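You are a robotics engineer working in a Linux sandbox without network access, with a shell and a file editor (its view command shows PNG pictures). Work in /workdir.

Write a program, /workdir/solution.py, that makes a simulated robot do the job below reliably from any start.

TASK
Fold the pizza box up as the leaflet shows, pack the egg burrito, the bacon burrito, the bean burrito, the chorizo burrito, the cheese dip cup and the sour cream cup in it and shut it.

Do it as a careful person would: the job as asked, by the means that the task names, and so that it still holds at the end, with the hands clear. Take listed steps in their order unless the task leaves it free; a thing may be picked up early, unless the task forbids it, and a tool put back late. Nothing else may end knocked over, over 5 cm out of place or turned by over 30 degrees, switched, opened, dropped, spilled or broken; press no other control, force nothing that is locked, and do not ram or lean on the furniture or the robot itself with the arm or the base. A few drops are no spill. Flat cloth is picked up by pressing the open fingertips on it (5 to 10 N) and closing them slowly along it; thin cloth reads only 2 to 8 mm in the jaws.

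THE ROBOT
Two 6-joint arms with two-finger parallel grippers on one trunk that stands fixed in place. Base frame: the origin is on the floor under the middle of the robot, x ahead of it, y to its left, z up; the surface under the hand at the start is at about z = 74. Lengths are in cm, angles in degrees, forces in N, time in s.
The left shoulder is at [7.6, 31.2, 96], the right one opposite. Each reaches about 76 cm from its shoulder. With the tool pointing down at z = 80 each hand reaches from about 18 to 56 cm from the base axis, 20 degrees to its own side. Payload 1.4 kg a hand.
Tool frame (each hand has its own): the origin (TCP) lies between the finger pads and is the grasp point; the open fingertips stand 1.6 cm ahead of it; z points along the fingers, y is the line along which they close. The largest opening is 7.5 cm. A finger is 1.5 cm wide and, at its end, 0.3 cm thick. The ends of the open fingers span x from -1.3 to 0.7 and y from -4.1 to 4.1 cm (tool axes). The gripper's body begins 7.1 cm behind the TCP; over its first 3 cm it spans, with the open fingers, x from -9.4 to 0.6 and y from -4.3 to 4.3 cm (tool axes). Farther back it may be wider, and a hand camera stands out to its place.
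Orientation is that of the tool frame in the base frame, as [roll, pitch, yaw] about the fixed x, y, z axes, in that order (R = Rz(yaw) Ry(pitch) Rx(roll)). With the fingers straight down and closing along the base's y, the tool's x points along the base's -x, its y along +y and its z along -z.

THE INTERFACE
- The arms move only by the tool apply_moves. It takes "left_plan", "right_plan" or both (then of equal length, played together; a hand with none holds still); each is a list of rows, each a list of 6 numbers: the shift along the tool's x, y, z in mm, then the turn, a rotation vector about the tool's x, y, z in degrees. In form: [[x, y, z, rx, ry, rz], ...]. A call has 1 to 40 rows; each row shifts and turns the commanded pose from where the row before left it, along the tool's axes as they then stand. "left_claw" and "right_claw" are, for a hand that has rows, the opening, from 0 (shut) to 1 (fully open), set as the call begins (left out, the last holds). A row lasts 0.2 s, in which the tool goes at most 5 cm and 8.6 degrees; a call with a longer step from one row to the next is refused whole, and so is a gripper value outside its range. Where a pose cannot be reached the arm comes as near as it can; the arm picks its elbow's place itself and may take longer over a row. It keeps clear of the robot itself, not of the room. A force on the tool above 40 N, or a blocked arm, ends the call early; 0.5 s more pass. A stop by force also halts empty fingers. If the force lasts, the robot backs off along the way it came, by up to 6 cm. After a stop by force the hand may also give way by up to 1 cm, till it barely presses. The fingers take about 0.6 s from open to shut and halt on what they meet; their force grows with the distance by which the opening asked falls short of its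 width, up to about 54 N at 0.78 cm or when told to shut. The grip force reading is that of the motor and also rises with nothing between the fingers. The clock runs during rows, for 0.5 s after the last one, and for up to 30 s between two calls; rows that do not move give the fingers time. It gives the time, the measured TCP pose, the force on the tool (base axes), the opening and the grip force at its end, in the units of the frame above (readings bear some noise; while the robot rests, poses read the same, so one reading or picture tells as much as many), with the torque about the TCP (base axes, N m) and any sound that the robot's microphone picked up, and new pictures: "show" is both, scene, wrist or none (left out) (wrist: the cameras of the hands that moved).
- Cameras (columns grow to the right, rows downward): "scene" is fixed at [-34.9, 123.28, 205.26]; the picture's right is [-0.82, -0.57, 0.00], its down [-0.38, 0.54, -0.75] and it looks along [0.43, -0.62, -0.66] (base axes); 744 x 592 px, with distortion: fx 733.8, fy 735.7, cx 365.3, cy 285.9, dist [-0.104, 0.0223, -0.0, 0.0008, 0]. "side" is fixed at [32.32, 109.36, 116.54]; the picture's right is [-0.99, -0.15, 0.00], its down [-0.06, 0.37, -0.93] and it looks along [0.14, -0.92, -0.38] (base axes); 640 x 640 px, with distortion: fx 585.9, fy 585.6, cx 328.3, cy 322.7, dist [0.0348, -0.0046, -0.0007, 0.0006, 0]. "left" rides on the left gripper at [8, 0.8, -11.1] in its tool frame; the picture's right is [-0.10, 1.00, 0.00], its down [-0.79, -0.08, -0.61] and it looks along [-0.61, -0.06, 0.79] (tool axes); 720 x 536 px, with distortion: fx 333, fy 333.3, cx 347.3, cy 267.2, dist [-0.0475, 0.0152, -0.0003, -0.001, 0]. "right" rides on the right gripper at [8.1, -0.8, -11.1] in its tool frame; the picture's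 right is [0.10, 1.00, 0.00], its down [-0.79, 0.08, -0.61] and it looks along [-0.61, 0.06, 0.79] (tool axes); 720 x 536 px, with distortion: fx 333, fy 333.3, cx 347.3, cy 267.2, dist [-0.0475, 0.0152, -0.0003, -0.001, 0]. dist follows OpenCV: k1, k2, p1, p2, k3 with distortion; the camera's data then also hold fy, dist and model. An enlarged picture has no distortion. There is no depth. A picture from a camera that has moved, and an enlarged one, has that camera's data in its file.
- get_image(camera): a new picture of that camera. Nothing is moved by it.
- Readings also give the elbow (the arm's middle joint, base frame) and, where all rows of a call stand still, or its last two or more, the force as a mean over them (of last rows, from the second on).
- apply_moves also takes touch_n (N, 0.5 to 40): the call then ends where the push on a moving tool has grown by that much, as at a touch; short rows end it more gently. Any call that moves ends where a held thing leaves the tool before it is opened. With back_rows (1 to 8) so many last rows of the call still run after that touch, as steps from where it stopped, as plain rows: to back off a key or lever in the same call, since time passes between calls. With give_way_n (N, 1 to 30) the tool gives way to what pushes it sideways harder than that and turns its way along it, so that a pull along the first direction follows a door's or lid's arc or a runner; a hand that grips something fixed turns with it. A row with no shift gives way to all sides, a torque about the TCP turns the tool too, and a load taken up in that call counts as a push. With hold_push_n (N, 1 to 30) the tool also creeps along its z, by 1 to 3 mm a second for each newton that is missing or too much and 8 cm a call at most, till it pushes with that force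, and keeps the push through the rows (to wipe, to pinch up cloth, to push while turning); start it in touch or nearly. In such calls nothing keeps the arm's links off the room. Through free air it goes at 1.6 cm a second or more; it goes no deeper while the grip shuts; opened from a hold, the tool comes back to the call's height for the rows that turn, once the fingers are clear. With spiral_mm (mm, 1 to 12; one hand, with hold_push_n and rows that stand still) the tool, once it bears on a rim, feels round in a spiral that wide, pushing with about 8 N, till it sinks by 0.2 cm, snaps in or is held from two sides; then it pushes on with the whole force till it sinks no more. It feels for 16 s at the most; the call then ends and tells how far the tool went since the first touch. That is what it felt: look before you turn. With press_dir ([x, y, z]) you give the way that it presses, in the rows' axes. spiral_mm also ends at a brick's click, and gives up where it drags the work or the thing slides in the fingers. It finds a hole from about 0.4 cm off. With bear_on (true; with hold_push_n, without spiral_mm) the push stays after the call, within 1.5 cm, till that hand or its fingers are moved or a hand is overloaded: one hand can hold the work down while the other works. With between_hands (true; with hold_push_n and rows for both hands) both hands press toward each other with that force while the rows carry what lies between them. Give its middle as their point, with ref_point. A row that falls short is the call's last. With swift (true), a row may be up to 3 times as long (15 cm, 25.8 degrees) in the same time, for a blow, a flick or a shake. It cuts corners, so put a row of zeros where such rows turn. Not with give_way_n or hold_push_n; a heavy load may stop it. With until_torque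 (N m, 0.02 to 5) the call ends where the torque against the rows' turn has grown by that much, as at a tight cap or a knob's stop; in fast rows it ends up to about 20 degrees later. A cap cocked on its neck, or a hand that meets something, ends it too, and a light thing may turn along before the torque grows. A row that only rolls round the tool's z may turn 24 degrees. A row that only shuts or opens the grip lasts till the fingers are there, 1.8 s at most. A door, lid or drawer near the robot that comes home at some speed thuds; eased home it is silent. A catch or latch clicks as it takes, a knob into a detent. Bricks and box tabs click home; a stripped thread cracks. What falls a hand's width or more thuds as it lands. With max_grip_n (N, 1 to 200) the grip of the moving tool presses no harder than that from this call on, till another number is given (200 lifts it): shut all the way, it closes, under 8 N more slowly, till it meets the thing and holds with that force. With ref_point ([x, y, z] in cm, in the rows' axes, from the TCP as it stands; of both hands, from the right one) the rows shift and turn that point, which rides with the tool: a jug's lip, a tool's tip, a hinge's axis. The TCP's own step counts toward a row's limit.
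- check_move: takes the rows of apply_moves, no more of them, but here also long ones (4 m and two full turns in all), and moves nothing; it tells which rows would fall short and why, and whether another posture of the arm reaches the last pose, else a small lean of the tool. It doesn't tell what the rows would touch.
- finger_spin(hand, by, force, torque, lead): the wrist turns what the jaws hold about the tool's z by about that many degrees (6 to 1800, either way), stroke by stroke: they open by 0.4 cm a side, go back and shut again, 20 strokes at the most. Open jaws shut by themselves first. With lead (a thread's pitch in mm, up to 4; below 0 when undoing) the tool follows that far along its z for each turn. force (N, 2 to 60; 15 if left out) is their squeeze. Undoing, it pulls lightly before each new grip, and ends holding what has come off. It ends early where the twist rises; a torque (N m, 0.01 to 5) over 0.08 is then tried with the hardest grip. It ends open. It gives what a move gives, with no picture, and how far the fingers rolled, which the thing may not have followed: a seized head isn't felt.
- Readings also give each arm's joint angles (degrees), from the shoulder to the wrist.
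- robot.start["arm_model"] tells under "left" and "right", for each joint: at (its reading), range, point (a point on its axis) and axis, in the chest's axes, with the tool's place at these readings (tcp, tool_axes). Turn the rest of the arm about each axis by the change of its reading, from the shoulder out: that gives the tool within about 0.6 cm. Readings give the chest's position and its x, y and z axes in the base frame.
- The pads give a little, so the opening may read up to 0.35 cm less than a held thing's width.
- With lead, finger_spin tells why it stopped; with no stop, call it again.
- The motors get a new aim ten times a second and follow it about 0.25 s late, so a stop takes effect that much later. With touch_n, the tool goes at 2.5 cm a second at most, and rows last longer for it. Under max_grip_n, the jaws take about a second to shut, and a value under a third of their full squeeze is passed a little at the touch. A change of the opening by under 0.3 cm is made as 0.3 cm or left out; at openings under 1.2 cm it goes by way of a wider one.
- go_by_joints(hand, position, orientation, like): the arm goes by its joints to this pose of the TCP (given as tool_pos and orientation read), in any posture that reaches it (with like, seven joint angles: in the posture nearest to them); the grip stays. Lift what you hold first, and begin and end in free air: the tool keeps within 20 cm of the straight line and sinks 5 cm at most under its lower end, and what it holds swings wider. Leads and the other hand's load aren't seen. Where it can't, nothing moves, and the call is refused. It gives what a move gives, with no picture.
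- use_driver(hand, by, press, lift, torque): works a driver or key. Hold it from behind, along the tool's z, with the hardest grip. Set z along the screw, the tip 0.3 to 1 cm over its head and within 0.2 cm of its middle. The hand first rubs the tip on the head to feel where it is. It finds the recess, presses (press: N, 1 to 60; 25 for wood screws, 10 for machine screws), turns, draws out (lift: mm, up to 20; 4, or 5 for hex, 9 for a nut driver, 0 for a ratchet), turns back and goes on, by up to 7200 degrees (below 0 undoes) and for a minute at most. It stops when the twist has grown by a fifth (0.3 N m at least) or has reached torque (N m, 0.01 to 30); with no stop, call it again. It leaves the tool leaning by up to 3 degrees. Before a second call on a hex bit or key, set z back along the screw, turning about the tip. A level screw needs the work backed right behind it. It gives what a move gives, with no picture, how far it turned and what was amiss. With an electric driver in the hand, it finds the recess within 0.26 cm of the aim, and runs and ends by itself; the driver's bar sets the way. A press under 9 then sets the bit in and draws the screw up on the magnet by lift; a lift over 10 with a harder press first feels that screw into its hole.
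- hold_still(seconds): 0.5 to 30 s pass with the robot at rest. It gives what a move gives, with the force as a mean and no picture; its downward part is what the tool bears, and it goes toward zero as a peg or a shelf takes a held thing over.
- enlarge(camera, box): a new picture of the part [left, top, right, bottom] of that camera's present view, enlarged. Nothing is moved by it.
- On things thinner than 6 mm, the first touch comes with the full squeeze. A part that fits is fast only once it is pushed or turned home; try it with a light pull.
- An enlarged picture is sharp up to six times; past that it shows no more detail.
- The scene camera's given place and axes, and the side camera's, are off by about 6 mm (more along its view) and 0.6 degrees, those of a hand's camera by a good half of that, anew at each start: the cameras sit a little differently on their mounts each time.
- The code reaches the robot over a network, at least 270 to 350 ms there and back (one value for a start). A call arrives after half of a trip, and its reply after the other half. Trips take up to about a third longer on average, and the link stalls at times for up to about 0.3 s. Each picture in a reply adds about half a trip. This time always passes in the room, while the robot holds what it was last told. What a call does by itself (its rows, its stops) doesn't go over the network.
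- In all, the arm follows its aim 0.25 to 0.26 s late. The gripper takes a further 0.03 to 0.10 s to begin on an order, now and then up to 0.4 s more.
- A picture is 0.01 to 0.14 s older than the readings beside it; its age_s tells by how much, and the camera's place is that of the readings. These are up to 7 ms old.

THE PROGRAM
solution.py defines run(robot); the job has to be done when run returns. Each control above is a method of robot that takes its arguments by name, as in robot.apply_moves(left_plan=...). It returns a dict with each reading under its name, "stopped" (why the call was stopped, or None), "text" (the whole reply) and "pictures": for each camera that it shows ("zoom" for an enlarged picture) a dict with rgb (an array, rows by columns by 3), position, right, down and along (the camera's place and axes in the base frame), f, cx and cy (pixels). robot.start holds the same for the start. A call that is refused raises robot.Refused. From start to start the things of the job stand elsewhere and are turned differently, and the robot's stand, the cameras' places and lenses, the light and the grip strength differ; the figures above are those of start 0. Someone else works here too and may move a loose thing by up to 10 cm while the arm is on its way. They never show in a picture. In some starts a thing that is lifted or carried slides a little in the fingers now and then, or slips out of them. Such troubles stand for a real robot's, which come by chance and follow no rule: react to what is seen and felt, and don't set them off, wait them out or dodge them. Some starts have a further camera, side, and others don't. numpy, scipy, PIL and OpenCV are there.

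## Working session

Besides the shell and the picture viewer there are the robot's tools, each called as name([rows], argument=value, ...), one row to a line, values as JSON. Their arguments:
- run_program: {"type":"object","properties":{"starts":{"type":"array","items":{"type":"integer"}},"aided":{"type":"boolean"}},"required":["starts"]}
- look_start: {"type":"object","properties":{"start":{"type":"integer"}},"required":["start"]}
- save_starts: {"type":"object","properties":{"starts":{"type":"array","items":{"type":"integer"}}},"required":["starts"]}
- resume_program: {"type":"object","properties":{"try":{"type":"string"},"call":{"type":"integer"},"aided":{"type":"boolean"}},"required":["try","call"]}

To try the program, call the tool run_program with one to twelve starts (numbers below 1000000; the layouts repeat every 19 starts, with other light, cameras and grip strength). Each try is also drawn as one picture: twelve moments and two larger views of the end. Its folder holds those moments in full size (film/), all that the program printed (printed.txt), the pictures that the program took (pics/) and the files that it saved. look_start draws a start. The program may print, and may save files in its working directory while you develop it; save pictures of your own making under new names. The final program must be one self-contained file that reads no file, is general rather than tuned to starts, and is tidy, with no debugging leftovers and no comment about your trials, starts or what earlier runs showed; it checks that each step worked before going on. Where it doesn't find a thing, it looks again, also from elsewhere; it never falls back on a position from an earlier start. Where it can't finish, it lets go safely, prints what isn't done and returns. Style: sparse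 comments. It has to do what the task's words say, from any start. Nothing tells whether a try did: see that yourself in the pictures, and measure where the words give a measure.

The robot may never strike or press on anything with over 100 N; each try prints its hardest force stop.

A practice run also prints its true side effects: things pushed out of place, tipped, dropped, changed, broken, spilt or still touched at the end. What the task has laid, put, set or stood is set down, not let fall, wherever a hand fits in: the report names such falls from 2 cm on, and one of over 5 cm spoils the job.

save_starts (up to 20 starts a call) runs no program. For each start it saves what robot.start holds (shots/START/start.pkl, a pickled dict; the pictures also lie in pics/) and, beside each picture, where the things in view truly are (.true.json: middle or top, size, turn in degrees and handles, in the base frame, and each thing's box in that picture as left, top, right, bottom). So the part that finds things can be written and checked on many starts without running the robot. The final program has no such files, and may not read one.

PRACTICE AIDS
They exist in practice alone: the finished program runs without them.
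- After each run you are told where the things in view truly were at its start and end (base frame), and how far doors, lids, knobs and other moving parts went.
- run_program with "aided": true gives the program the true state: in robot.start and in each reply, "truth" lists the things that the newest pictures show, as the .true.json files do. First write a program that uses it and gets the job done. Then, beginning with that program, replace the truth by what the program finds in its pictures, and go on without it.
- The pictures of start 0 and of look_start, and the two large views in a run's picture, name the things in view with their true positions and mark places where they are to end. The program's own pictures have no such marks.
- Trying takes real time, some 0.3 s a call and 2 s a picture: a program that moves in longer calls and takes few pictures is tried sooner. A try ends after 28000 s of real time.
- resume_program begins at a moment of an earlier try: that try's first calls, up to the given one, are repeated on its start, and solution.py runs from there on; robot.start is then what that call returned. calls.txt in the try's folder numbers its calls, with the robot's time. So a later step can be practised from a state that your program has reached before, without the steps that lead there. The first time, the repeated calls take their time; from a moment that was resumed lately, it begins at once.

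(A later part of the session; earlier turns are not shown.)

```bash
cd /workdir; cat dev/src/9_pack.py dev/src/z_job.py; sed -n '/^def likeness/,$p' dev/src/2_vision.py
```

```text
# ---------------------------------------------------------------- the food

# Where each thing goes in the box frame.
BERTHS = dict(zip(BURRITOS + CUPS, [(-2.9, 7.7), (-2.9, 3.), (-2.9, -1.7), (-2.9, -6.3), (6., 4.2), (6., -3.6)]))


def grasps(name):
    """Tool poses for taking and for setting down a thing that stands at the origin, and what speaks against each."""
    if name in BURRITOS:
        heading, pitch, roll = grid((0, 180), range(-54, 55, 6), range(-48, 49, 6))
    else:
        heading, pitch, roll = grid(range(0, 360, 10), range(-55, 56, 5), (0, -10, 10))
    R = turn(UP, heading) @ turn(U, roll) @ turn(V, pitch) @ DOWN
    middle = UP * (1.8 if name in BURRITOS else 2.4)
    depth = np.minimum(.8, (middle[2] - .4 - 2 * sin(abs(roll))) / cos(roll))
    spot = TIP - np.outer(np.maximum(depth, .2), UP)
    level = turn(UP, heading) @ turn(V, pitch) @ DOWN
    return touch(middle, R, spot), touch(middle, level, spot), (pitch / 30) ** 2 + (roll / (20 if name in BURRITOS else 8)) ** 2


def core_of(name):
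    """The middles of balls that fill the thing."""
    return np.outer((-3.5, 0, 3.5) if name in BURRITOS else (0,), U) + UP * 1.9


def graded(room, cost):
    return np.minimum(room, 1.5) - cost + np.where(room < 0, room * 10 - 30, 0)


class Packer(Lid):
    """Moving the food."""

    def taking(self, arm, name, spot):
        """The score of each grasp for taking the thing up at the spot."""
        holds, _, cost = grasps(name)
        grips = flat(*spot) @ holds
        ways = np.stack([grips @ pose(UP * -7), grips, pose(UP * 3) @ grips], 1)
        return graded(self.room(arm, ways, 6., skip=[name], free=0, others=[]).min(1), cost)

    def setting(self, arm, name, spot, berth):
        """The score of each grasp for setting the thing down at the spot."""
        ways = pose(np.outer([8, .9] if berth else [4, 0], UP)) @ flat(*spot) @ grasps(name)[1][:, None]
        skip = [name, *(self.packed if berth else ())]
        return graded(self.room(arm, ways, 4.7 if berth else 6., skip=skip, free=6 * berth, others=[]).min(1), 0)

    def transfer_plan(self, name, spots, berth):
        """The best hand, grasp and spot for moving the thing; earlier spots are preferred."""
        plans = []
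        for arm in self.arms:
            taking = self.taking(arm, name, self.items[name])
            for i, spot in enumerate(spots if taking.max() > -60 else ()):
                for extra in (0, 180) if name in BURRITOS else range(0, 360, 45):
                    scores = taking + self.setting(arm, name, spot + UP * extra, berth) - i * .1
                    plans.append((scores.max(), arm, scores.argmax(), spot + UP * extra * (name in BURRITOS), flat(*spot + UP * extra)))
        if not plans:
            raise Failed(f'the {name} is out of reach')
        return max(plans, key=lambda plan: plan[0])

    def take(self, arm, name, hold):
        known = self.items[name]
        self.travel(arm, flat(*known) @ hold @ pose(UP * -7), 7.)
        arm.bias = np.zeros(3)
        spot, like = self.sight(self.view(arm), name, known, 12)
        spot[2] = known[2] + (spot[2] - known[2] + 90) % 180 - 90
        if like < .3 or norm((spot - known) / [1, 1, 8]) > 3:
            self.seek(name)
            raise Failed(f'the {name} has moved')
        self.items[name] = spot
        grip = flat(*spot) @ hold
        self.move(arm, grip @ pose(UP * -4), opening=6.2)
        self.settle(arm, grip @ pose(UP * -3.5))
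        self.move(arm, arm.goal @ pose(UP * 3.5), 6)
        self.move(arm, arm.goal, 9, 0, 5.5)
        arm.load = np.column_stack([at(inverse(hold), core_of(name)), np.full(len(core_of(name)), 2.2)])
        del self.items[name]
        self.move(arm, pose(UP * 3) @ grip, 5)

    def transfer(self, name, spots, berth=False):
        score, arm, grasp, spot, frame = self.transfer_plan(name, spots, berth)
        hold, rest = (poses[self.viable(arm, (score, grasp))] for poses in grasps(name)[:2])
        end, source = pose(UP * (.9 if berth else .1)) @ frame @ rest, self.items[name]
        self.park(self.other(arm))
        try:
            self.take(arm, name, hold)
            if arm.opening > 3:
                self.travel(arm, pose(UP * (7 if berth else 3)) @ end)
            if arm.opening > 3:
                end = self.aim(arm, end) if berth else end
                self.settle(arm, pose(UP * 3) @ end)
                self.move(arm, pose(UP * -3) @ arm.goal, 5)
        except Failed:
            if arm.load is None or arm.opening > 3:
                self.items.setdefault(name, source)
                raise
        held, arm.load = arm.opening > 3, None
        self.items[name] = spot if held else np.array([*pos(arm.pose)[:2], source[2]])
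        self.set_grip(arm, arm.opening + (.7 if berth else 2) if held else 5.)
        self.move(arm, pose(UP * 7) @ arm.goal, 4)
        if not held:
            self.seek(name)
            raise Failed(f'the {name} slipped')
        return arm

    def work_blocks(self):
        """Where the card and the hands go while the box is folded."""
        blocks = [(flat(*spot) @ pose(V * 9.5), np.array([18, 33.5, 9])) for spot in np.linspace(self.spot, FLAT_SPOT, 4)]
        return blocks + [(flat(38, 9, 0), np.array([22, 39, 9]))]

    def in_the_way(self):
        return [name for name, spot in self.items.items()
                if min(block_gap(at(flat(*spot), core_of(name)), 2.2, block) for block in self.work_blocks()) < 0]

    def set_aside(self):
        """Move one of the things that are in the way to a free part of the table."""
        name = max(self.in_the_way(), key=lambda one: max(self.taking(arm, one, self.items[one]).max() for arm in self.arms))
        side = 1 if self.items[name][1] > 8 else -1
        spots = np.column_stack(grid(range(24, 60, 2), np.arange(34, 68, 2) * side, range(0, 180, 30 if name in BURRITOS else 180)))
        cores = at(flat(*spots.T)[:, None], core_of(name))
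        gap = np.min([block_gap(cores, 2.2, block) for block in [self.leaflet, *self.item_blocks([name])]], 0)
        outside = np.min([block_gap(cores, 2.2, block) for block in self.work_blocks()], 0)
        x, y, _ = np.moveaxis(at(flat(*spots.T)[:, None], RING * 7.5) - GROUND[0, 0], -1, 0).round().astype(int)
        bare = self.bare[x, y]
        cost = (abs(norm(spots[:, :2] - (6, 30 * side)) - 38) * .1 + np.maximum(4.5 - gap, 0) * 3 + np.maximum(1.5 - outside, 0) * 4
                + np.maximum(12 - bare.sum(1), 0) ** 2 * .5 + abs(spots[:, 1]) * .02 + 100 * (gap < 1))
        self.transfer(name, spots[np.argsort(cost)[:12:2]])

    def berth(self, name):
        return np.array([*at(self.box, np.array([*BERTHS[name], 0]))[:2], self.place[5]])

    def pack(self, name):
        self.transfer(name, [self.berth(name)], True)
        self.packed.append(name)
# ---------------------------------------------------------------- the job

class Job(Packer):
    """The steps in their order, each tried again until it is seen to have worked."""

    def below(self, panels, angle):
        return [panel for panel in panels if self.angle(panel) < angle]

    def let_go(self):
        for arm in sorted(self.arms, key=lambda one: -pos(one.pose)[2]):
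            if pos(arm.pose)[2] < TABLE + 14:
                self.lift_off(arm, 4.5 if .08 < arm.opening < 4.5 else None)
        self.place = place_of(self.spot)
        for arm in self.arms:
            self.park(arm)

    def achieve(self, what, missing, step, panels=(), tries=4, needed=True):
        upset, before = False, None
        for attempt in range(tries + 1):
            try:
                if upset:
                    self.let_go()
                    self.inspect(self.right, *panels)
                upset, lack = False, missing()
                self.misses, before = (self.misses + 1) * (lack == before), lack
                if not lack:
                    return
                if attempt < tries:
                    step()
            except Failed as trouble:
                print(f'{what}: {trouble}')
                upset = True
        self.misses = 0
        if needed:
            raise Failed(what)

    def go_to(self, spot):
        def best():
            return self.best_spot(near_spots(spot, (0, -2, 2, -4), (0, -3, 3), (0, 6, -6, 12)), lambda: 0)

        self.achieve('moving the box', lambda: norm((best() - self.spot) / [1, 1, 2]) > 2.5, lambda: self.shift_box(best()), needed=False)

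    def square(self, what, panels, least, needed=True):
        self.achieve(what, lambda: self.below(panels, least), lambda: self.square_up(self.below(panels, least)), panels, 2 + 2 * needed, needed)

    def fold_tray(self):
        self.achieve('clearing the table', self.in_the_way, self.set_aside, tries=12, needed=False)
        self.achieve('raising the side walls', lambda: self.below(SIDES, 50), self.side_wall, SIDES, 12)
        self.go_to(FLAT_SPOT)
        self.square('squaring the side walls', SIDES, 79, False)
        self.square('folding the front ears', FRONT_EARS, 66)
        self.achieve('raising the front wall', lambda: self.below(['front'], 28), self.front_wall, FRONT)
        self.achieve('locking the front wall', lambda: self.angle('front') < 78 or sum(map(self.angle, FRONT)) < 245,
                     self.lock_front, FRONT)
        self.firm = SIDES + FRONT_EARS + FRONT
        for panel in self.firm:
            self.expect(panel, 90)

    def fold_lid(self):
        self.achieve('folding the back ears', lambda: self.below(BACK_EARS, 81), lambda: self.back_ears(self.below(BACK_EARS, 81)), BACK_EARS)
        self.achieve('raising the back wall', lambda: self.slope < 11, self.raise_lid, ['back'])
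        for panel in (*WINGS, 'flap'):
            self.achieve(f'folding the {panel}', lambda: self.below([panel], 30), lambda: self.lid_edge(panel), [panel])
        self.bring(near_spots(TRAY_SPOT, (0, -2, 2), (0, -3, 3), (0, 6, -6)), lambda: 0)
        self.let_go()
        self.achieve('squaring the wings', lambda: self.below(WINGS, 82), lambda: self.square_wings(self.below(WINGS, 82)), WINGS, 3)
        self.achieve('raising the back wall', lambda: self.slope < 9, self.raise_lid, ['back'])
        self.let_go()

    def fill(self):
        self.go_to(TRAY_SPOT)
        for name in SIZES:
            self.achieve(f'packing the {name}', lambda: name not in self.packed, lambda: self.pack(name), tries=6)

    def close(self):
        self.achieve('shutting the box', lambda: self.slope < 172, self.shut, ['lid'])

    def work(self):
        try:
            for stage in (self.explore, self.fold_tray, self.fold_lid, self.fill, self.close):
                stage()
        except (Failed, self.robot.Refused) as trouble:
            print(f'Not done: {trouble}, and what comes after it.')
        self.let_go()


def run(robot):
    Job(robot).work()
def likeness(view, name, T):
    """How much the view looks like the thing at each pose (1 at most)."""
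    if name in BURRITOS:
        eye = at(inverse(T), pos(view.camera())) - UP * 1.8
        T = T @ pose(UP * 1.8, turn(U, -np.degrees(np.arctan2(eye[..., 1], eye[..., 2]))))
        label, beside, *ends = (view.sample(at(T, points)) for points in (LABEL, BESIDE, FOIL, FOIL * [-1, 1, 1]))
        parts = [tinted(name, *label[:2]), 1 - np.maximum(np.clip(beside[3] / .05, 0, 1), tinted(name, *beside[:2])) * .5]
        parts += [np.clip(foil[3] / .025, 0, 1) * (abs(foil[0]) < .3) * (abs(foil[1]) < .3) for foil in ends]
    else:
        middle, top, groove, rim, beside, far = (view.sample(at(T, RING * radius + UP * 3.5)) for radius in (.6, 1.4, 1.87, 2.1, 2.55, 5))
        if name == CUPS[0]:
            inner, step = tinted(name, *top[:2]) * tinted(name, *middle[:2]), np.clip((top[0] - rim[0]) / .8, 0, 1)
        else:
            inner = (abs(top[0]) < .2) * np.clip(2.6 + top[2] * 4, 0, 1) * np.clip(1.5 - abs(top[2] - np.roll(middle[2], 8, -1)) / .08, 0, 1)
            step = (.8 + .15 * np.clip((rim[2] - beside[2] - rim[0] + beside[0]) / .15, -1, 1)
                    + .15 * np.clip((top[2] + rim[2] - 2 * groove[2]) / .1, -1, 1))
        edge = np.clip((np.minimum(rim[3], np.roll(rim[3], 8, -1)) - .003) / .009, 0, 1)
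        parts = [inner, step, edge, edge, 1 - np.clip(far[3] / .04, 0, 1) * .7]
    counts = [np.maximum(np.isfinite(part).sum(-1), .8 * part.shape[-1]) for part in parts]
    return np.prod([np.maximum(np.nansum(part, -1) / count, 0) for part, count in zip(parts, counts)], 0)


def find_item(view, name, middle, reach):
    """The spot (x, y, yaw) within reach of the middle where the view shows the thing best, and how well."""
    x, y = grid(*[np.arange(m - r, m + r, .6) for m, r in zip(middle, np.broadcast_to(reach, 2))])
    tops = np.column_stack([x, y, x * 0 + TABLE + 3.4])
    warmth, green, light, _ = view.sample(tops)
    coloured = (abs(warmth) < .2) & (light > -.5) if name == CUPS[1] else tinted(name, warmth, green) > .3
    likely = np.flatnonzero(coloured & (unit(pos(view.camera()) - tops)[:, 2] > .45))
    if not len(likely):
        return np.array([*middle[:2], 0.]), 0.
    spots = np.array([(x[i], y[i], yaw) for i in likely for yaw in (range(0, 180, 15) if name in BURRITOS else [0])])
    return summit(lambda T: likeness(view, name, T), spots, (.6, .6, 15 * (name in BURRITOS)))
```

```bash
cd /workdir; cat dev/src/6_hands.py dev/src/8_lid.py
```

```text
# ---------------------------------------------------------------- handling card

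# Points along the edges of the two shut fingers.
SHUT_FINGERS = np.array([(x, side * (.3 + .3 * back), 1.6 - back) for back in np.arange(0, 6, .5)
                         for x in (.55, -1. - .25 * back - .07 * back ** 2) for side in (-1, 1)])
# Where the fingers push on a panel, how far they overfold it, and with how many newtons at most.
SWEEPS = {'near side': ((-3, 4.3), 158, 13), 'far side': ((3, 4.3), 158, 13),
          'near wing': ((13.5, 3.1), 165, 16), 'far wing': ((-13.5, 3.1), 165, 16)}
# Where a panel may be pinched, from which slants and cants, and the angles between which it is turned.
PINCHES = {'near wing': ([(17.2, 2.7)], (-90, -75, -60, -45, -30), (0, -12, 12), 45, 105),
           'far wing': ([(-17.2, 2.7)], (90, 75, 60, 45, 30), (0, -12, 12), 45, 105),
           'flap': ([(0, 2.5), (-4, 2.5), (4, 2.5)], (0, -20, 20, -40, 40), (0, -12, 12), 0, 105),
           **{ear: ([(3.4 * side, 3.9)], np.array([-90, -82, -98, -74, -106]) * side, (0,), -45, 148)
              for ear, side in zip(EARS, (1, -1, -1, 1))}}


def at_rest(angle):
    """Where a crease springs back to from this angle."""
    return .62 * angle - 10


class Hands(Eyes):
    """Ways of holding, shifting and creasing the card."""

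    def frames_of(self, panel, angles):
        states = np.tile(self.angles, (len(angles), 1))
        states[:, NAMES.index(panel)] = angles
        return self.box @ panel_frames(states)[:, NAMES.index(panel)]

    def press_way(self, arm, alongs, newtons, avoid=(), blocks=()):
        """The way of a shut hand that holds the card down, clear of the other hand's poses; earlier places are preferred."""
        R, lean = stances()
        v, u = grid(alongs, (0, -4, 4))
        spots = at(self.box, np.column_stack([u, v, u * 0 + .3]))
        ways = touch(spots[:, None, None] + np.outer([7, 0], UP), R[:, None]).reshape(-1, 2, 4, 4)
        cost = lean * .02 + abs(v - alongs[0])[:, None] * .25
        best, score = self.choose(arm, ways, cost.ravel(), np.outer([0, -newtons], UP), others=avoid, free=2, blocks=blocks)
        return score, ways[best]

    def press(self, arm, plan, newtons):
        way = self.viable(arm, plan)
        self.travel(arm, way[0], 0)
        self.move(arm, [pose(UP * 1.2) @ way[1], pose(UP * -.5) @ way[1], arm.pushing(way[1], -UP * newtons)], (1, 4, 7))
        return way[1]

    def lift_off(self, arm, opening=None, height=6.):
        """Stop pushing, let go and back away upward."""
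        here = arm.pose
        self.move(arm, here, 3)
        if opening is not None:
            self.set_grip(arm, opening)
        outward = turn(UP, arm.bearing(pos(here))) @ V
        lean = np.arange(0, 31, 5.)
        ways = pose(pos(here) + UP * height * np.array([[.5], [1]]), turn(-outward, np.outer(lean, [.5, 1])) @ rot(here))
        room = self.own_room(arm, ways, arm.opening, None)[0].min(1)
        self.move(arm, ways[(np.minimum(room, .5) - lean * .01).argmax()])

    def wall_way(self, arm, walls, alongs, moves=(), others=None):
        """The way of a hand that pinches one of the standing walls from above and can follow the moves."""
        spots = [(self.frames_of(wall, [self.angle(wall)])[0], along * (1 if wall == 'near side' else -1))
                 for wall in walls for along in alongs]
        which, sign, lean = grid(range(len(spots)), (90, -90), range(-42, 43, 7))
        point = np.array([at(frame, np.array([along, 3.5, 0])) for frame, along in spots])[which.astype(int)]
        heading = np.array([yaw_of(frame) for frame, _ in spots])[which.astype(int)]
        grips = pose(point, upright(heading + 90 + sign) @ turn(V, lean))
        ways = np.array([pose(UP * 6), np.eye(4), *moves]) @ grips[:, None]
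        best, score = self.choose(arm, ways, abs(lean) * .02 + which % len(alongs) * .1, -UP * 8,
                                  others=others, opening=4., skip=[*walls, *FRONT[1:]])
        return score, ways[best]

    def grip_wall(self, arm, plan):
        way = self.viable(arm, plan)
        self.travel(arm, way[0], 4.)
        grip = self.aim(arm, way)[1]
        self.move(arm, grip, 4)
        self.move(arm, grip, 6, 0, 25)
        if arm.opening < .08:
            raise Failed('the fingers missed the wall')
        return grip

    def box_room(self, spots):
        """How far the card keeps from the leaflet and the loose things at these spots."""
        points = at(flat(*np.transpose(spots))[:, None], at(panel_frames(self.angles)[EDGE_PANEL], EDGE_POINT)[::3])
        return min(block_gap(points, 0, block).min() for block in [self.leaflet, *self.item_blocks()])

    def best_spot(self, spots, merit):
        """The spot for the box where merit() is highest; earlier spots are preferred."""
        place, here, scores = self.place, self.spot, []
        least = min(.5, self.box_room([here]) - .3)
        for i, spot in enumerate(spots):
            self.place = place_of(spot)
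            room = self.box_room([spot])
            clear = room > least and self.box_room(np.linspace(here, spot, 5)) > least
            scores.append(merit() + min(room, 3) * .5 - i * .02 if clear else room - 999)
        self.place = place
        return spots[int(np.argmax(scores))]

    def carry(self, arm, spot, newtons=0):
        """Move the box, held by a wall, to the spot and bear down on it."""
        grips = flat(*np.linspace(self.spot, spot, 4).T) @ inverse(self.box) @ arm.pose
        self.move(arm, [*(pose(UP * .3) @ grips), arm.pushing(grips[-1], -UP * newtons)], speed=1.5, swing=2.)
        self.place = place_of(spot)

    def drag(self, shift):
        """Slide the card over the table under the fingertips."""
        plans = {arm: self.press_way(arm, (4, 0, 9, 20), 10) for arm in self.arms}
        arm = max(self.arms, key=lambda a: min(plans[a][0], self.own_room(a, pose(shift) @ plans[a][1][1], 0, [])[0]))
        self.park(self.other(arm))
        start = self.press(arm, plans[arm], 10)
        self.move(arm, arm.pushing(pose(shift) @ start, unit(shift) * 4.3 - UP * 10), speed=.8)
        self.place[:2] += pos(arm.pose)[:2] - pos(start)[:2]
        self.lift_off(arm)
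        self.inspect(arm)

    def shift_box(self, spot):
        """Take the box by a standing wall and move it to the spot; with no wall to take, drag it."""
        if norm((spot - self.spot) / [1, 1, 2]) < 1.2:
            return
        walls = [wall for wall in ('front', *SIDES) if self.angle(wall) > (80 if wall == 'front' else 55)]
        moves = flat(*np.linspace(self.spot, spot, 3)[1:].T) @ inverse(self.box)
        plans = {arm: self.wall_way(arm, walls, (0, 5, -5), moves, []) if walls else (-99, None) for arm in self.arms}
        arm = max(self.arms, key=lambda a: plans[a][0])
        if plans[arm][0] < -20:
            return self.drag((spot - self.spot) * [1, 1, 0])
        self.park(self.other(arm))
        self.grip_wall(arm, plans[arm])
        self.carry(arm, spot)
        self.lift_off(arm, 4.)
        self.inspect(arm)

    def arrange(self, merit, spots):
        """Shift the box to one of the spots if the next step has too little room where it is."""
        if merit() < -2 or self.misses % 3 == 2:
            self.shift_box(self.best_spot(spots, merit))

    def against(self, panel, angles, spot, R):
        """Poses (by stance, then by angle) in which the shut fingers lie against the panel's outer face."""
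        frames = self.frames_of(panel, angles)
        local = np.swapaxes(rot(frames), -1, -2) @ R[:, None]
        points = (SHUT_FINGERS - TIP) @ np.swapaxes(local, -1, -2) + [*spot, 0]
        outline = OUTLINES[NAMES.index(panel)]
        side, offset = np.roll(outline, -1, 0) - outline, points[..., None, :2] - outline
        over = (side[:, 0] * offset[..., 1] - side[:, 1] * offset[..., 0] > 0).all(-1)
        depth = np.where(over, points[..., 2], 0).max(-1) + CARD
        return frames @ touch(np.array([*spot, 0]) - UP * depth[..., None], local), frames[:, :3, 2]

    def sweep_way(self, arm, panel, others=None):
        """The way of a shut hand that comes down behind the panel and overfolds it, and the panel's normals."""
        spot, last, most = SWEEPS[panel]
        R, lean = stances((0, 10, 20, 30, 40), 15)
        facing = R[:, :, 0] @ self.frames_of(panel, [90])[0, :3, 2]
        cost = lean * .02 - facing + 3 * abs(R[:, :, 2] @ self.box[:3, 1] + .4 * arm.side)
        ways, normals = self.against(panel, np.linspace(max(self.angle(panel), 55), last, 10), spot, R)
        ways[:, :2, 2, 3] += np.maximum(TABLE + 1.5 - at(ways[:, :2], TIP)[..., 2], 0)
        entry = pose(unit(normals[0] * [1, 1, 0]) * -1.6 + np.outer([4.5, 0], UP))
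        ways = np.concatenate([entry @ ways[:, :1], ways], 1)
        forces = np.vstack([np.zeros((2, 3)), normals * np.array([1, 1.5, 2, 2.5, 3, 3.5, 4.5, 6, 9, 13])[:, None]])
        best, score = self.choose(arm, ways, cost, forces, others=others, skip=[panel])
        return score, ways[best], normals

    def overfold(self, arm, panel):
        """Push the panel far past upright, harder wherever the hand lags, so that it springs back to upright."""
        *plan, normals = self.sweep_way(arm, panel)
        way = self.viable(arm, plan)
        self.travel(arm, way[0], 0)
        way = self.aim(arm, way, PANELS[panel][0])
        self.settle(arm, way[1])
        step, astray, newtons, most = 0, np.zeros(3), 1., SWEEPS[panel][2]
        for _ in range(24):
            self.move(arm, arm.within(arm.pushing(pose(astray) @ way[step + 2], normals[step] * newtons)), 2)
            miss = at(way[step + 2], TIP) - at(arm.pose, TIP)
            lag = miss @ normals[step]
            astray = np.clip(astray + .5 * (miss - lag * normals[step]), -1.5, 1.5)
            if lag < (.2 if step == 9 else .8) or newtons >= most:
                if step == 9:
                    break
                step += 1
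            newtons = np.clip(newtons + min(lag * 1.5, 2), 0, most)
        self.move(arm, way[[-4, -6, -8]], 2)
        self.lift_off(arm, height=7.)
        self.expect(panel, 87)

    def pinch_way(self, arm, panel, others=None):
        """The way of a hand that takes the panel by its faces and turns it: in, round, back and out."""
        spots, slants, cants, first, top = PINCHES[panel]
        first = max(first, self.angle(panel))
        which, slant, sign, cant = grid(range(len(spots)), slants, (90, -90), cants)
        R = turn(UP, slant) @ turn(U, 90 + cant) @ turn(UP, sign + 90)
        grips = touch(np.array([(*spot, 0) for spot in spots])[which.astype(int)], R, TIP * .6)
        angles = np.linspace(first, top, 7)
        ways = self.frames_of(panel, [first, first, *angles[1:], at_rest(top), at_rest(top)]) @ grips[:, None]
        lying = self.frames_of(panel, [self.angle(panel)] * 2) @ grips[:, None]
        ways[:, :2] = touch(at(lying, TIP * .6), rot(ways[:, :2]), TIP * .6)
        ways[:, [0, -1]] = ways[:, [0, -1]] @ pose(UP * -5)
        best, score = self.choose(arm, ways, abs(slant - slants[0]) * .02 + abs(cant) * .05 + which * .1,
                                  others=others, opening=1., skip=[panel], free=6)
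        return score, ways[best]

    def pinch_fold(self, arm, panel):
        way = self.viable(arm, self.pinch_way(arm, panel))
        self.travel(arm, way[0], 6.3 if panel in WINGS else 4.5)
        way = self.aim(arm, way, PANELS[panel][0])
        self.move(arm, way[1], 4)
        self.move(arm, way[1], 6, 0, 20 if panel in EARS else 40)
        if arm.opening < .08:
            self.set_grip(arm, 4.)
            self.move(arm, way[0], 3)
            raise Failed(f'the fingers missed the {panel}')
        self.move(arm, way[2:-2], 2)
        self.move(arm, [*way[-4:-6:-1], way[-2]])
        self.set_grip(arm, 2.5)
        self.move(arm, way[-1], 3)
        self.expect(panel, at_rest(PINCHES[panel][-1]))


class Astride:
    """An open hand set across a crease. Points are in the crease's frame (along, outward, up) and place one fingertip."""

    def __init__(self, arm, crease, sign, lean, outer=False):
        self.arm, self.crease, self.sign, self.lean = arm, crease, sign, lean
        self.R = turn(UP, 90 - 90 * sign) @ DOWN @ turn(V, lean)
        self.corner, self.side = -.3 - .7 * np.sign(lean), sign if outer else -sign

    def finger(self, width, share=1.):
        return np.stack(np.broadcast_arrays(self.corner, self.side * width / 2 * share, 1.6), -1)

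    def pose(self, point, width, roll):
        return self.crease @ touch(point, turn(U, roll) @ self.R, self.finger(width))

    def loaded(self, point, width, roll, down, inward=0., share=1.):
        force = rot(self.crease) @ (0, -inward, -down)
        return self.arm.pushing(self.pose(point, width, roll), force, self.finger(width, share))

    def point(self, like=None):
        """Where the fingertip is, at the height of an earlier point if one is given."""
        point = at(inverse(self.crease) @ self.arm.pose, self.finger(self.arm.opening))
        return point if like is None else np.array([*point[:2], like[2]])
# ---------------------------------------------------------------- folding the lid


class Lid(Tray):
    """The leaflet's steps for the back wall, the lid, its wings and its flap."""

    @property
    def slope(self):
        return self.angle('back') + self.angle('lid')

    def bring(self, spots, merit):
        """Take the front wall, unless it is held already, and bear down on it at the best of the spots."""
        holder = self.right
        if not .3 < holder.opening < 2:
            self.park(self.left)
            self.grip_wall(holder, self.wall_way(holder, ['front'], (0, -4, 4), (), []))
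        grip = inverse(self.box) @ holder.pose
        self.carry(holder, self.best_spot(spots, lambda: min(merit(), 10 * self.own_room(holder, self.box @ grip, 1., [])[0])), 8)
        self.inspect(self.left, *(('back',) if self.slope > 4 else BACK_EARS))

    def squeeze_way(self, arm, ear):
        """The way of an open hand that runs along the side wall and takes the ear with it."""
        side = -1 if ear == BACK_EARS[0] else 1
        points = np.array([(side * (10.15 - inward), v, z) for inward, v, z in ((.5, 13.8, 9), (.5, 13.8, 2.7), (.5, 8.2, 2.7), (.3, 6.8, 2.7))])
        heading, lean = grid((-90, 90), range(-28, 29, 7))
        R = upright(heading) @ turn(V, lean)
        edges = spin(R[:, None], SHUT_FINGERS * [1, 0, 1] - TIP)
        lead = np.where(edges[..., 2] < 2.8, edges[..., 1], 0).min(1)
        ways = self.box @ touch(points - lead[:, None, None] * V, R[:, None])
        best, score = self.choose(arm, ways, abs(lean) * .05, opening=7., skip=[ear, PANELS[ear][0]])
        return score, ways[best]

    def squeeze_ear(self, arm, ear):
        """Press a folded back ear nearly flat against its side wall, so that it springs back clear of the back wall."""
        way = self.viable(arm, self.squeeze_way(arm, ear))
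        self.travel(arm, way[0], 7.)
        way = self.aim(arm, way)
        self.move(arm, way[1], 4)
        pushes = arm.pushing(way[2:4], self.box[:3, 1] * -2)
        self.move(arm, pushes[0], 8)
        self.move(arm, pushes[1], 4, 4.5)
        self.move(arm, way[3], 6, 1.2)
        self.move(arm, way[[3, 2, 1]], (3, 2, 4), 7.)
        self.move(arm, way[0], 3)
        self.expect(ear, 88)

    def back_ears(self, ears):
        arm = self.left
        spots = np.vstack([self.spot, near_spots(FLAT_SPOT, (0, -2.5, 2.5), (0, -4, 4), (0, 8, -8))])
        self.bring(spots, lambda: min(1, *(way(arm, ear)[0] for ear in ears for way in (self.pinch_way, self.squeeze_way))))
        for ear in ears:
            if self.angle(ear) < 60:
                self.pinch_fold(arm, ear)
            self.squeeze_ear(arm, ear)
        self.inspect(arm, *ears)

    def lid_way(self, slopes, radius):
        """Ways of a shut hand that pushes the lid from behind, while the lid stands at these slopes."""
        slopes = np.array(slopes, float)
        angles = np.tile(self.angles, (len(slopes), 1))
        angles[:, NAMES.index('back')] = np.minimum(slopes * .85, 90)
        angles[:, NAMES.index('lid')] = slopes - angles[:, NAMES.index('back')]
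        frames = self.box @ panel_frames(angles)[:, NAMES.index('lid')]
        u, swing, roll, least = grid((0, -4, 4), range(-45, 46, 15), range(0, 360, 15), (25, 35, 45))
        drop = np.clip(slopes - 90, least[:, None], 55)
        R = rot(self.box) @ turn(UP, swing[:, None]) @ turn(U, drop - 90) @ turn(UP, roll[:, None]) @ DOWN
        ways = touch(at(frames, u[:, None, None] * U + np.multiply.outer(radius, V) - UP * .5), R)
        return ways, abs(swing) * .015 + abs(u) * .1 + least * .02 + 2 * abs(R[:, 0, 2, 0]), frames[:, :3, 2]

    def raise_way(self, arm):
        ways, cost, normals = self.lid_way(np.linspace(12, 95, 7), 22.5 if self.angle('flap') < 20 else 18.3)
        ways = np.concatenate([pose(self.box[:3, 1] * 7 + UP) @ ways[:, :1], ways], 1)
        best, score = self.choose(arm, ways, cost, others=[], skip=LID)
        return score, ways[best], normals

    def raise_lid(self):
        """Tip the box to get a finger under the lid, and stand the back wall up with it."""
        arm, holder = self.left, self.right
        self.bring(near_spots(TRAY_SPOT, (0, -2.5, 2.5), (0, -3, 3), (0, 8)), lambda: min(1, self.raise_way(arm)[0]))
        *plan, normals = self.raise_way(arm)
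        way, grip = self.viable(arm, plan), holder.pose
        tilted = self.box @ pose(V * -10.8, turn(U, 16 - min(self.slope, 8))) @ pose(V * 10.8) @ inverse(self.box) @ grip
        self.travel(arm, way[0], 0)
        self.move(holder, [grip, blend(grip, tilted, .5), tilted], 4)
        self.move(arm, way[1], 6)
        self.move(holder, [blend(grip, tilted, .5), grip, holder.pushing(grip, -UP * 8)], 4)
        self.move(arm, arm.pushing(way[2:], normals[1:]), 3)
        self.move(arm, way[-2::-1], 2)
        self.expect('back', 18)
        self.expect('lid', 2)
        self.inspect(arm, 'back')

    def lid_edge(self, panel):
        """Crease a wing or the flap while the other hand holds the front wall."""
        arm = self.left
        self.bring(near_spots(TRAY_SPOT, (0, -3, 3), (0, -4), (0, -4, 4, -8, 8, -12, 12)), lambda: min(1, self.pinch_way(arm, panel, [])[0]))
        self.pinch_fold(arm, panel)
        self.inspect(arm, panel)

    def rocked(self, degrees):
        """The box's place once the tray has tipped back about its rear crease."""
        tipped = self.box @ pose(V * 10.66, turn(U, -degrees)) @ pose(V * -10.66)
        return np.array([*pos(tipped), self.place[3] - degrees, *self.place[4:]])

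    def lid_press_way(self, holder, wings):
        """The way of a shut hand that presses the lid flat on the table, clear of the hand at the wings."""
        place = self.place
        frames = np.array([box_pose(self.rocked(self.slope * share)) for share in np.linspace(0, 1, 5)])
        frames = frames @ panel_frames(self.angles)[NAMES.index('lid')]
        self.place = self.rocked(self.slope)
        sweeps = [self.sweep_way(self.other(holder), wing, []) for wing in wings]
        R, lean = stances((0, 12, 24, 36, 45))
        u, s = grid((0, -2, 2), (9, 6, 3))
        spots = at(frames, np.column_stack([u, s, u * 0 + .2])[:, None])
        spots = np.concatenate([spots[:, :1] + UP * 4, spots], 1)
        ways = touch(spots[:, None], R[:, None]).reshape(-1, 6, 4, 4)
        best, score = self.choose(holder, ways[:, [0, -1]], (lean * .02 + (9 - s[:, None]) * .2).ravel(), np.outer([0, -22], UP),
                                  others=[T for sweep in sweeps for T in sweep[1][1::3]], skip=['lid'])
        self.place = place
        return min(score, *(sweep[0] for sweep in sweeps)), ways[best]

    def square_wings(self, wings):
        arm, holder = self.left, self.right
        way = self.viable(holder, self.lid_press_way(holder, wings))
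        self.park(arm)
        self.travel(holder, way[0], 0)
        self.move(holder, [*way[1:], holder.pushing(way[-1], -UP * 22)], 3)
        self.place = self.rocked(self.slope)
        for wing in wings:
            self.overfold(arm, wing)
        self.park(arm)
        self.move(holder, way[::-1], 2)
        self.place = place_of(self.rocked(self.place[3])[[0, 1, 5]])
        self.park(holder)
        self.inspect(arm, 'back', *WINGS)

    def tuck_way(self):
        """Ways of a shut hand whose flat side pushes the flap's edge in behind the front wall."""
        u, swing, lean = grid((0, 3, -3, 5, -5), (0, -12, 12), range(-30, 31, 10))
        R = rot(self.box) @ turn(V, lean) @ upright(90 + swing)
        points = u[:, None, None] * U + [(0, -17, 12), (0, -14, 7.8), (0, -12.3, 7.6), (0, -11.2, 7.), (0, -10.1, 6.6), (0, -9., 6.5)]
        return touch(at(self.box, points), R[:, None], (.55, 0, 1.6)), abs(u) * .1 + abs(swing) * .05 + abs(lean) * .03

    def shut(self):
        """Swing the lid over with one hand, tuck the flap in with the other, and press the lid home."""
        arm, tucker = self.left, self.right
        slopes = np.array([22, 35, 50, 70, 90, 110, 130, 150, 160, 170, 180.])
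        slopes = np.r_[max(self.slope - 7 - self.slope / 10, 4), np.maximum(slopes, min(self.slope, 150))]
        radii = np.interp(slopes, (22, 50, 90, 130, 150), (18.3, 17.5, 15, 11, 10))
        tucks, cost = self.tuck_way()
        tuck = tucks[self.pick_way(tucker, tucks, cost, skip=NAMES, others=[])]
        ways, cost, normals = self.lid_way(slopes, radii)
        ways = np.concatenate([pose(self.box[:3, 1] * 6 + UP * 2) @ ways[:, :1], ways], 1)
        apart = self.own_room(arm, ways[:, -3:], 0, [tuck[-1]])[0].min(1)
        way = ways[self.pick_way(arm, ways, cost - np.minimum(apart, 1) * 3, others=[], skip=LID)]
        loaded = arm.pushing(way[1:], normals * (22 / radii)[:, None])
        self.park(tucker)
        self.travel(arm, way[0], 0)
        self.move(arm, way[1], 6)
        self.move(arm, loaded[1:9], 3)
        self.expect('back', 90)
        self.expect('lid', 60)
        self.travel(tucker, tuck[0], 0)
        self.move(arm, loaded[9], 3)
        self.settle(tucker, tuck[1])
        self.move(tucker, tucker.pushing(tuck[2:], np.outer((.5, 2, 3.5, 5), self.box[:3, 1])), 5)
        self.move(arm, arm.pushing(way[[11, 11, 12]], normals[[10, 10, 11]] * np.array([[6], [9], [9]])), 6)
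        self.move(tucker, [tuck[2], tuck[0]], 3)
        self.move(arm, arm.pushing(way[-1], normals[-1] * 15), 4)
        self.lift_off(arm)
        self.expect('lid', 90)
        self.expect('flap', 90)
        self.park(arm)
        self.inspect(tucker, 'lid', 'flap')
```

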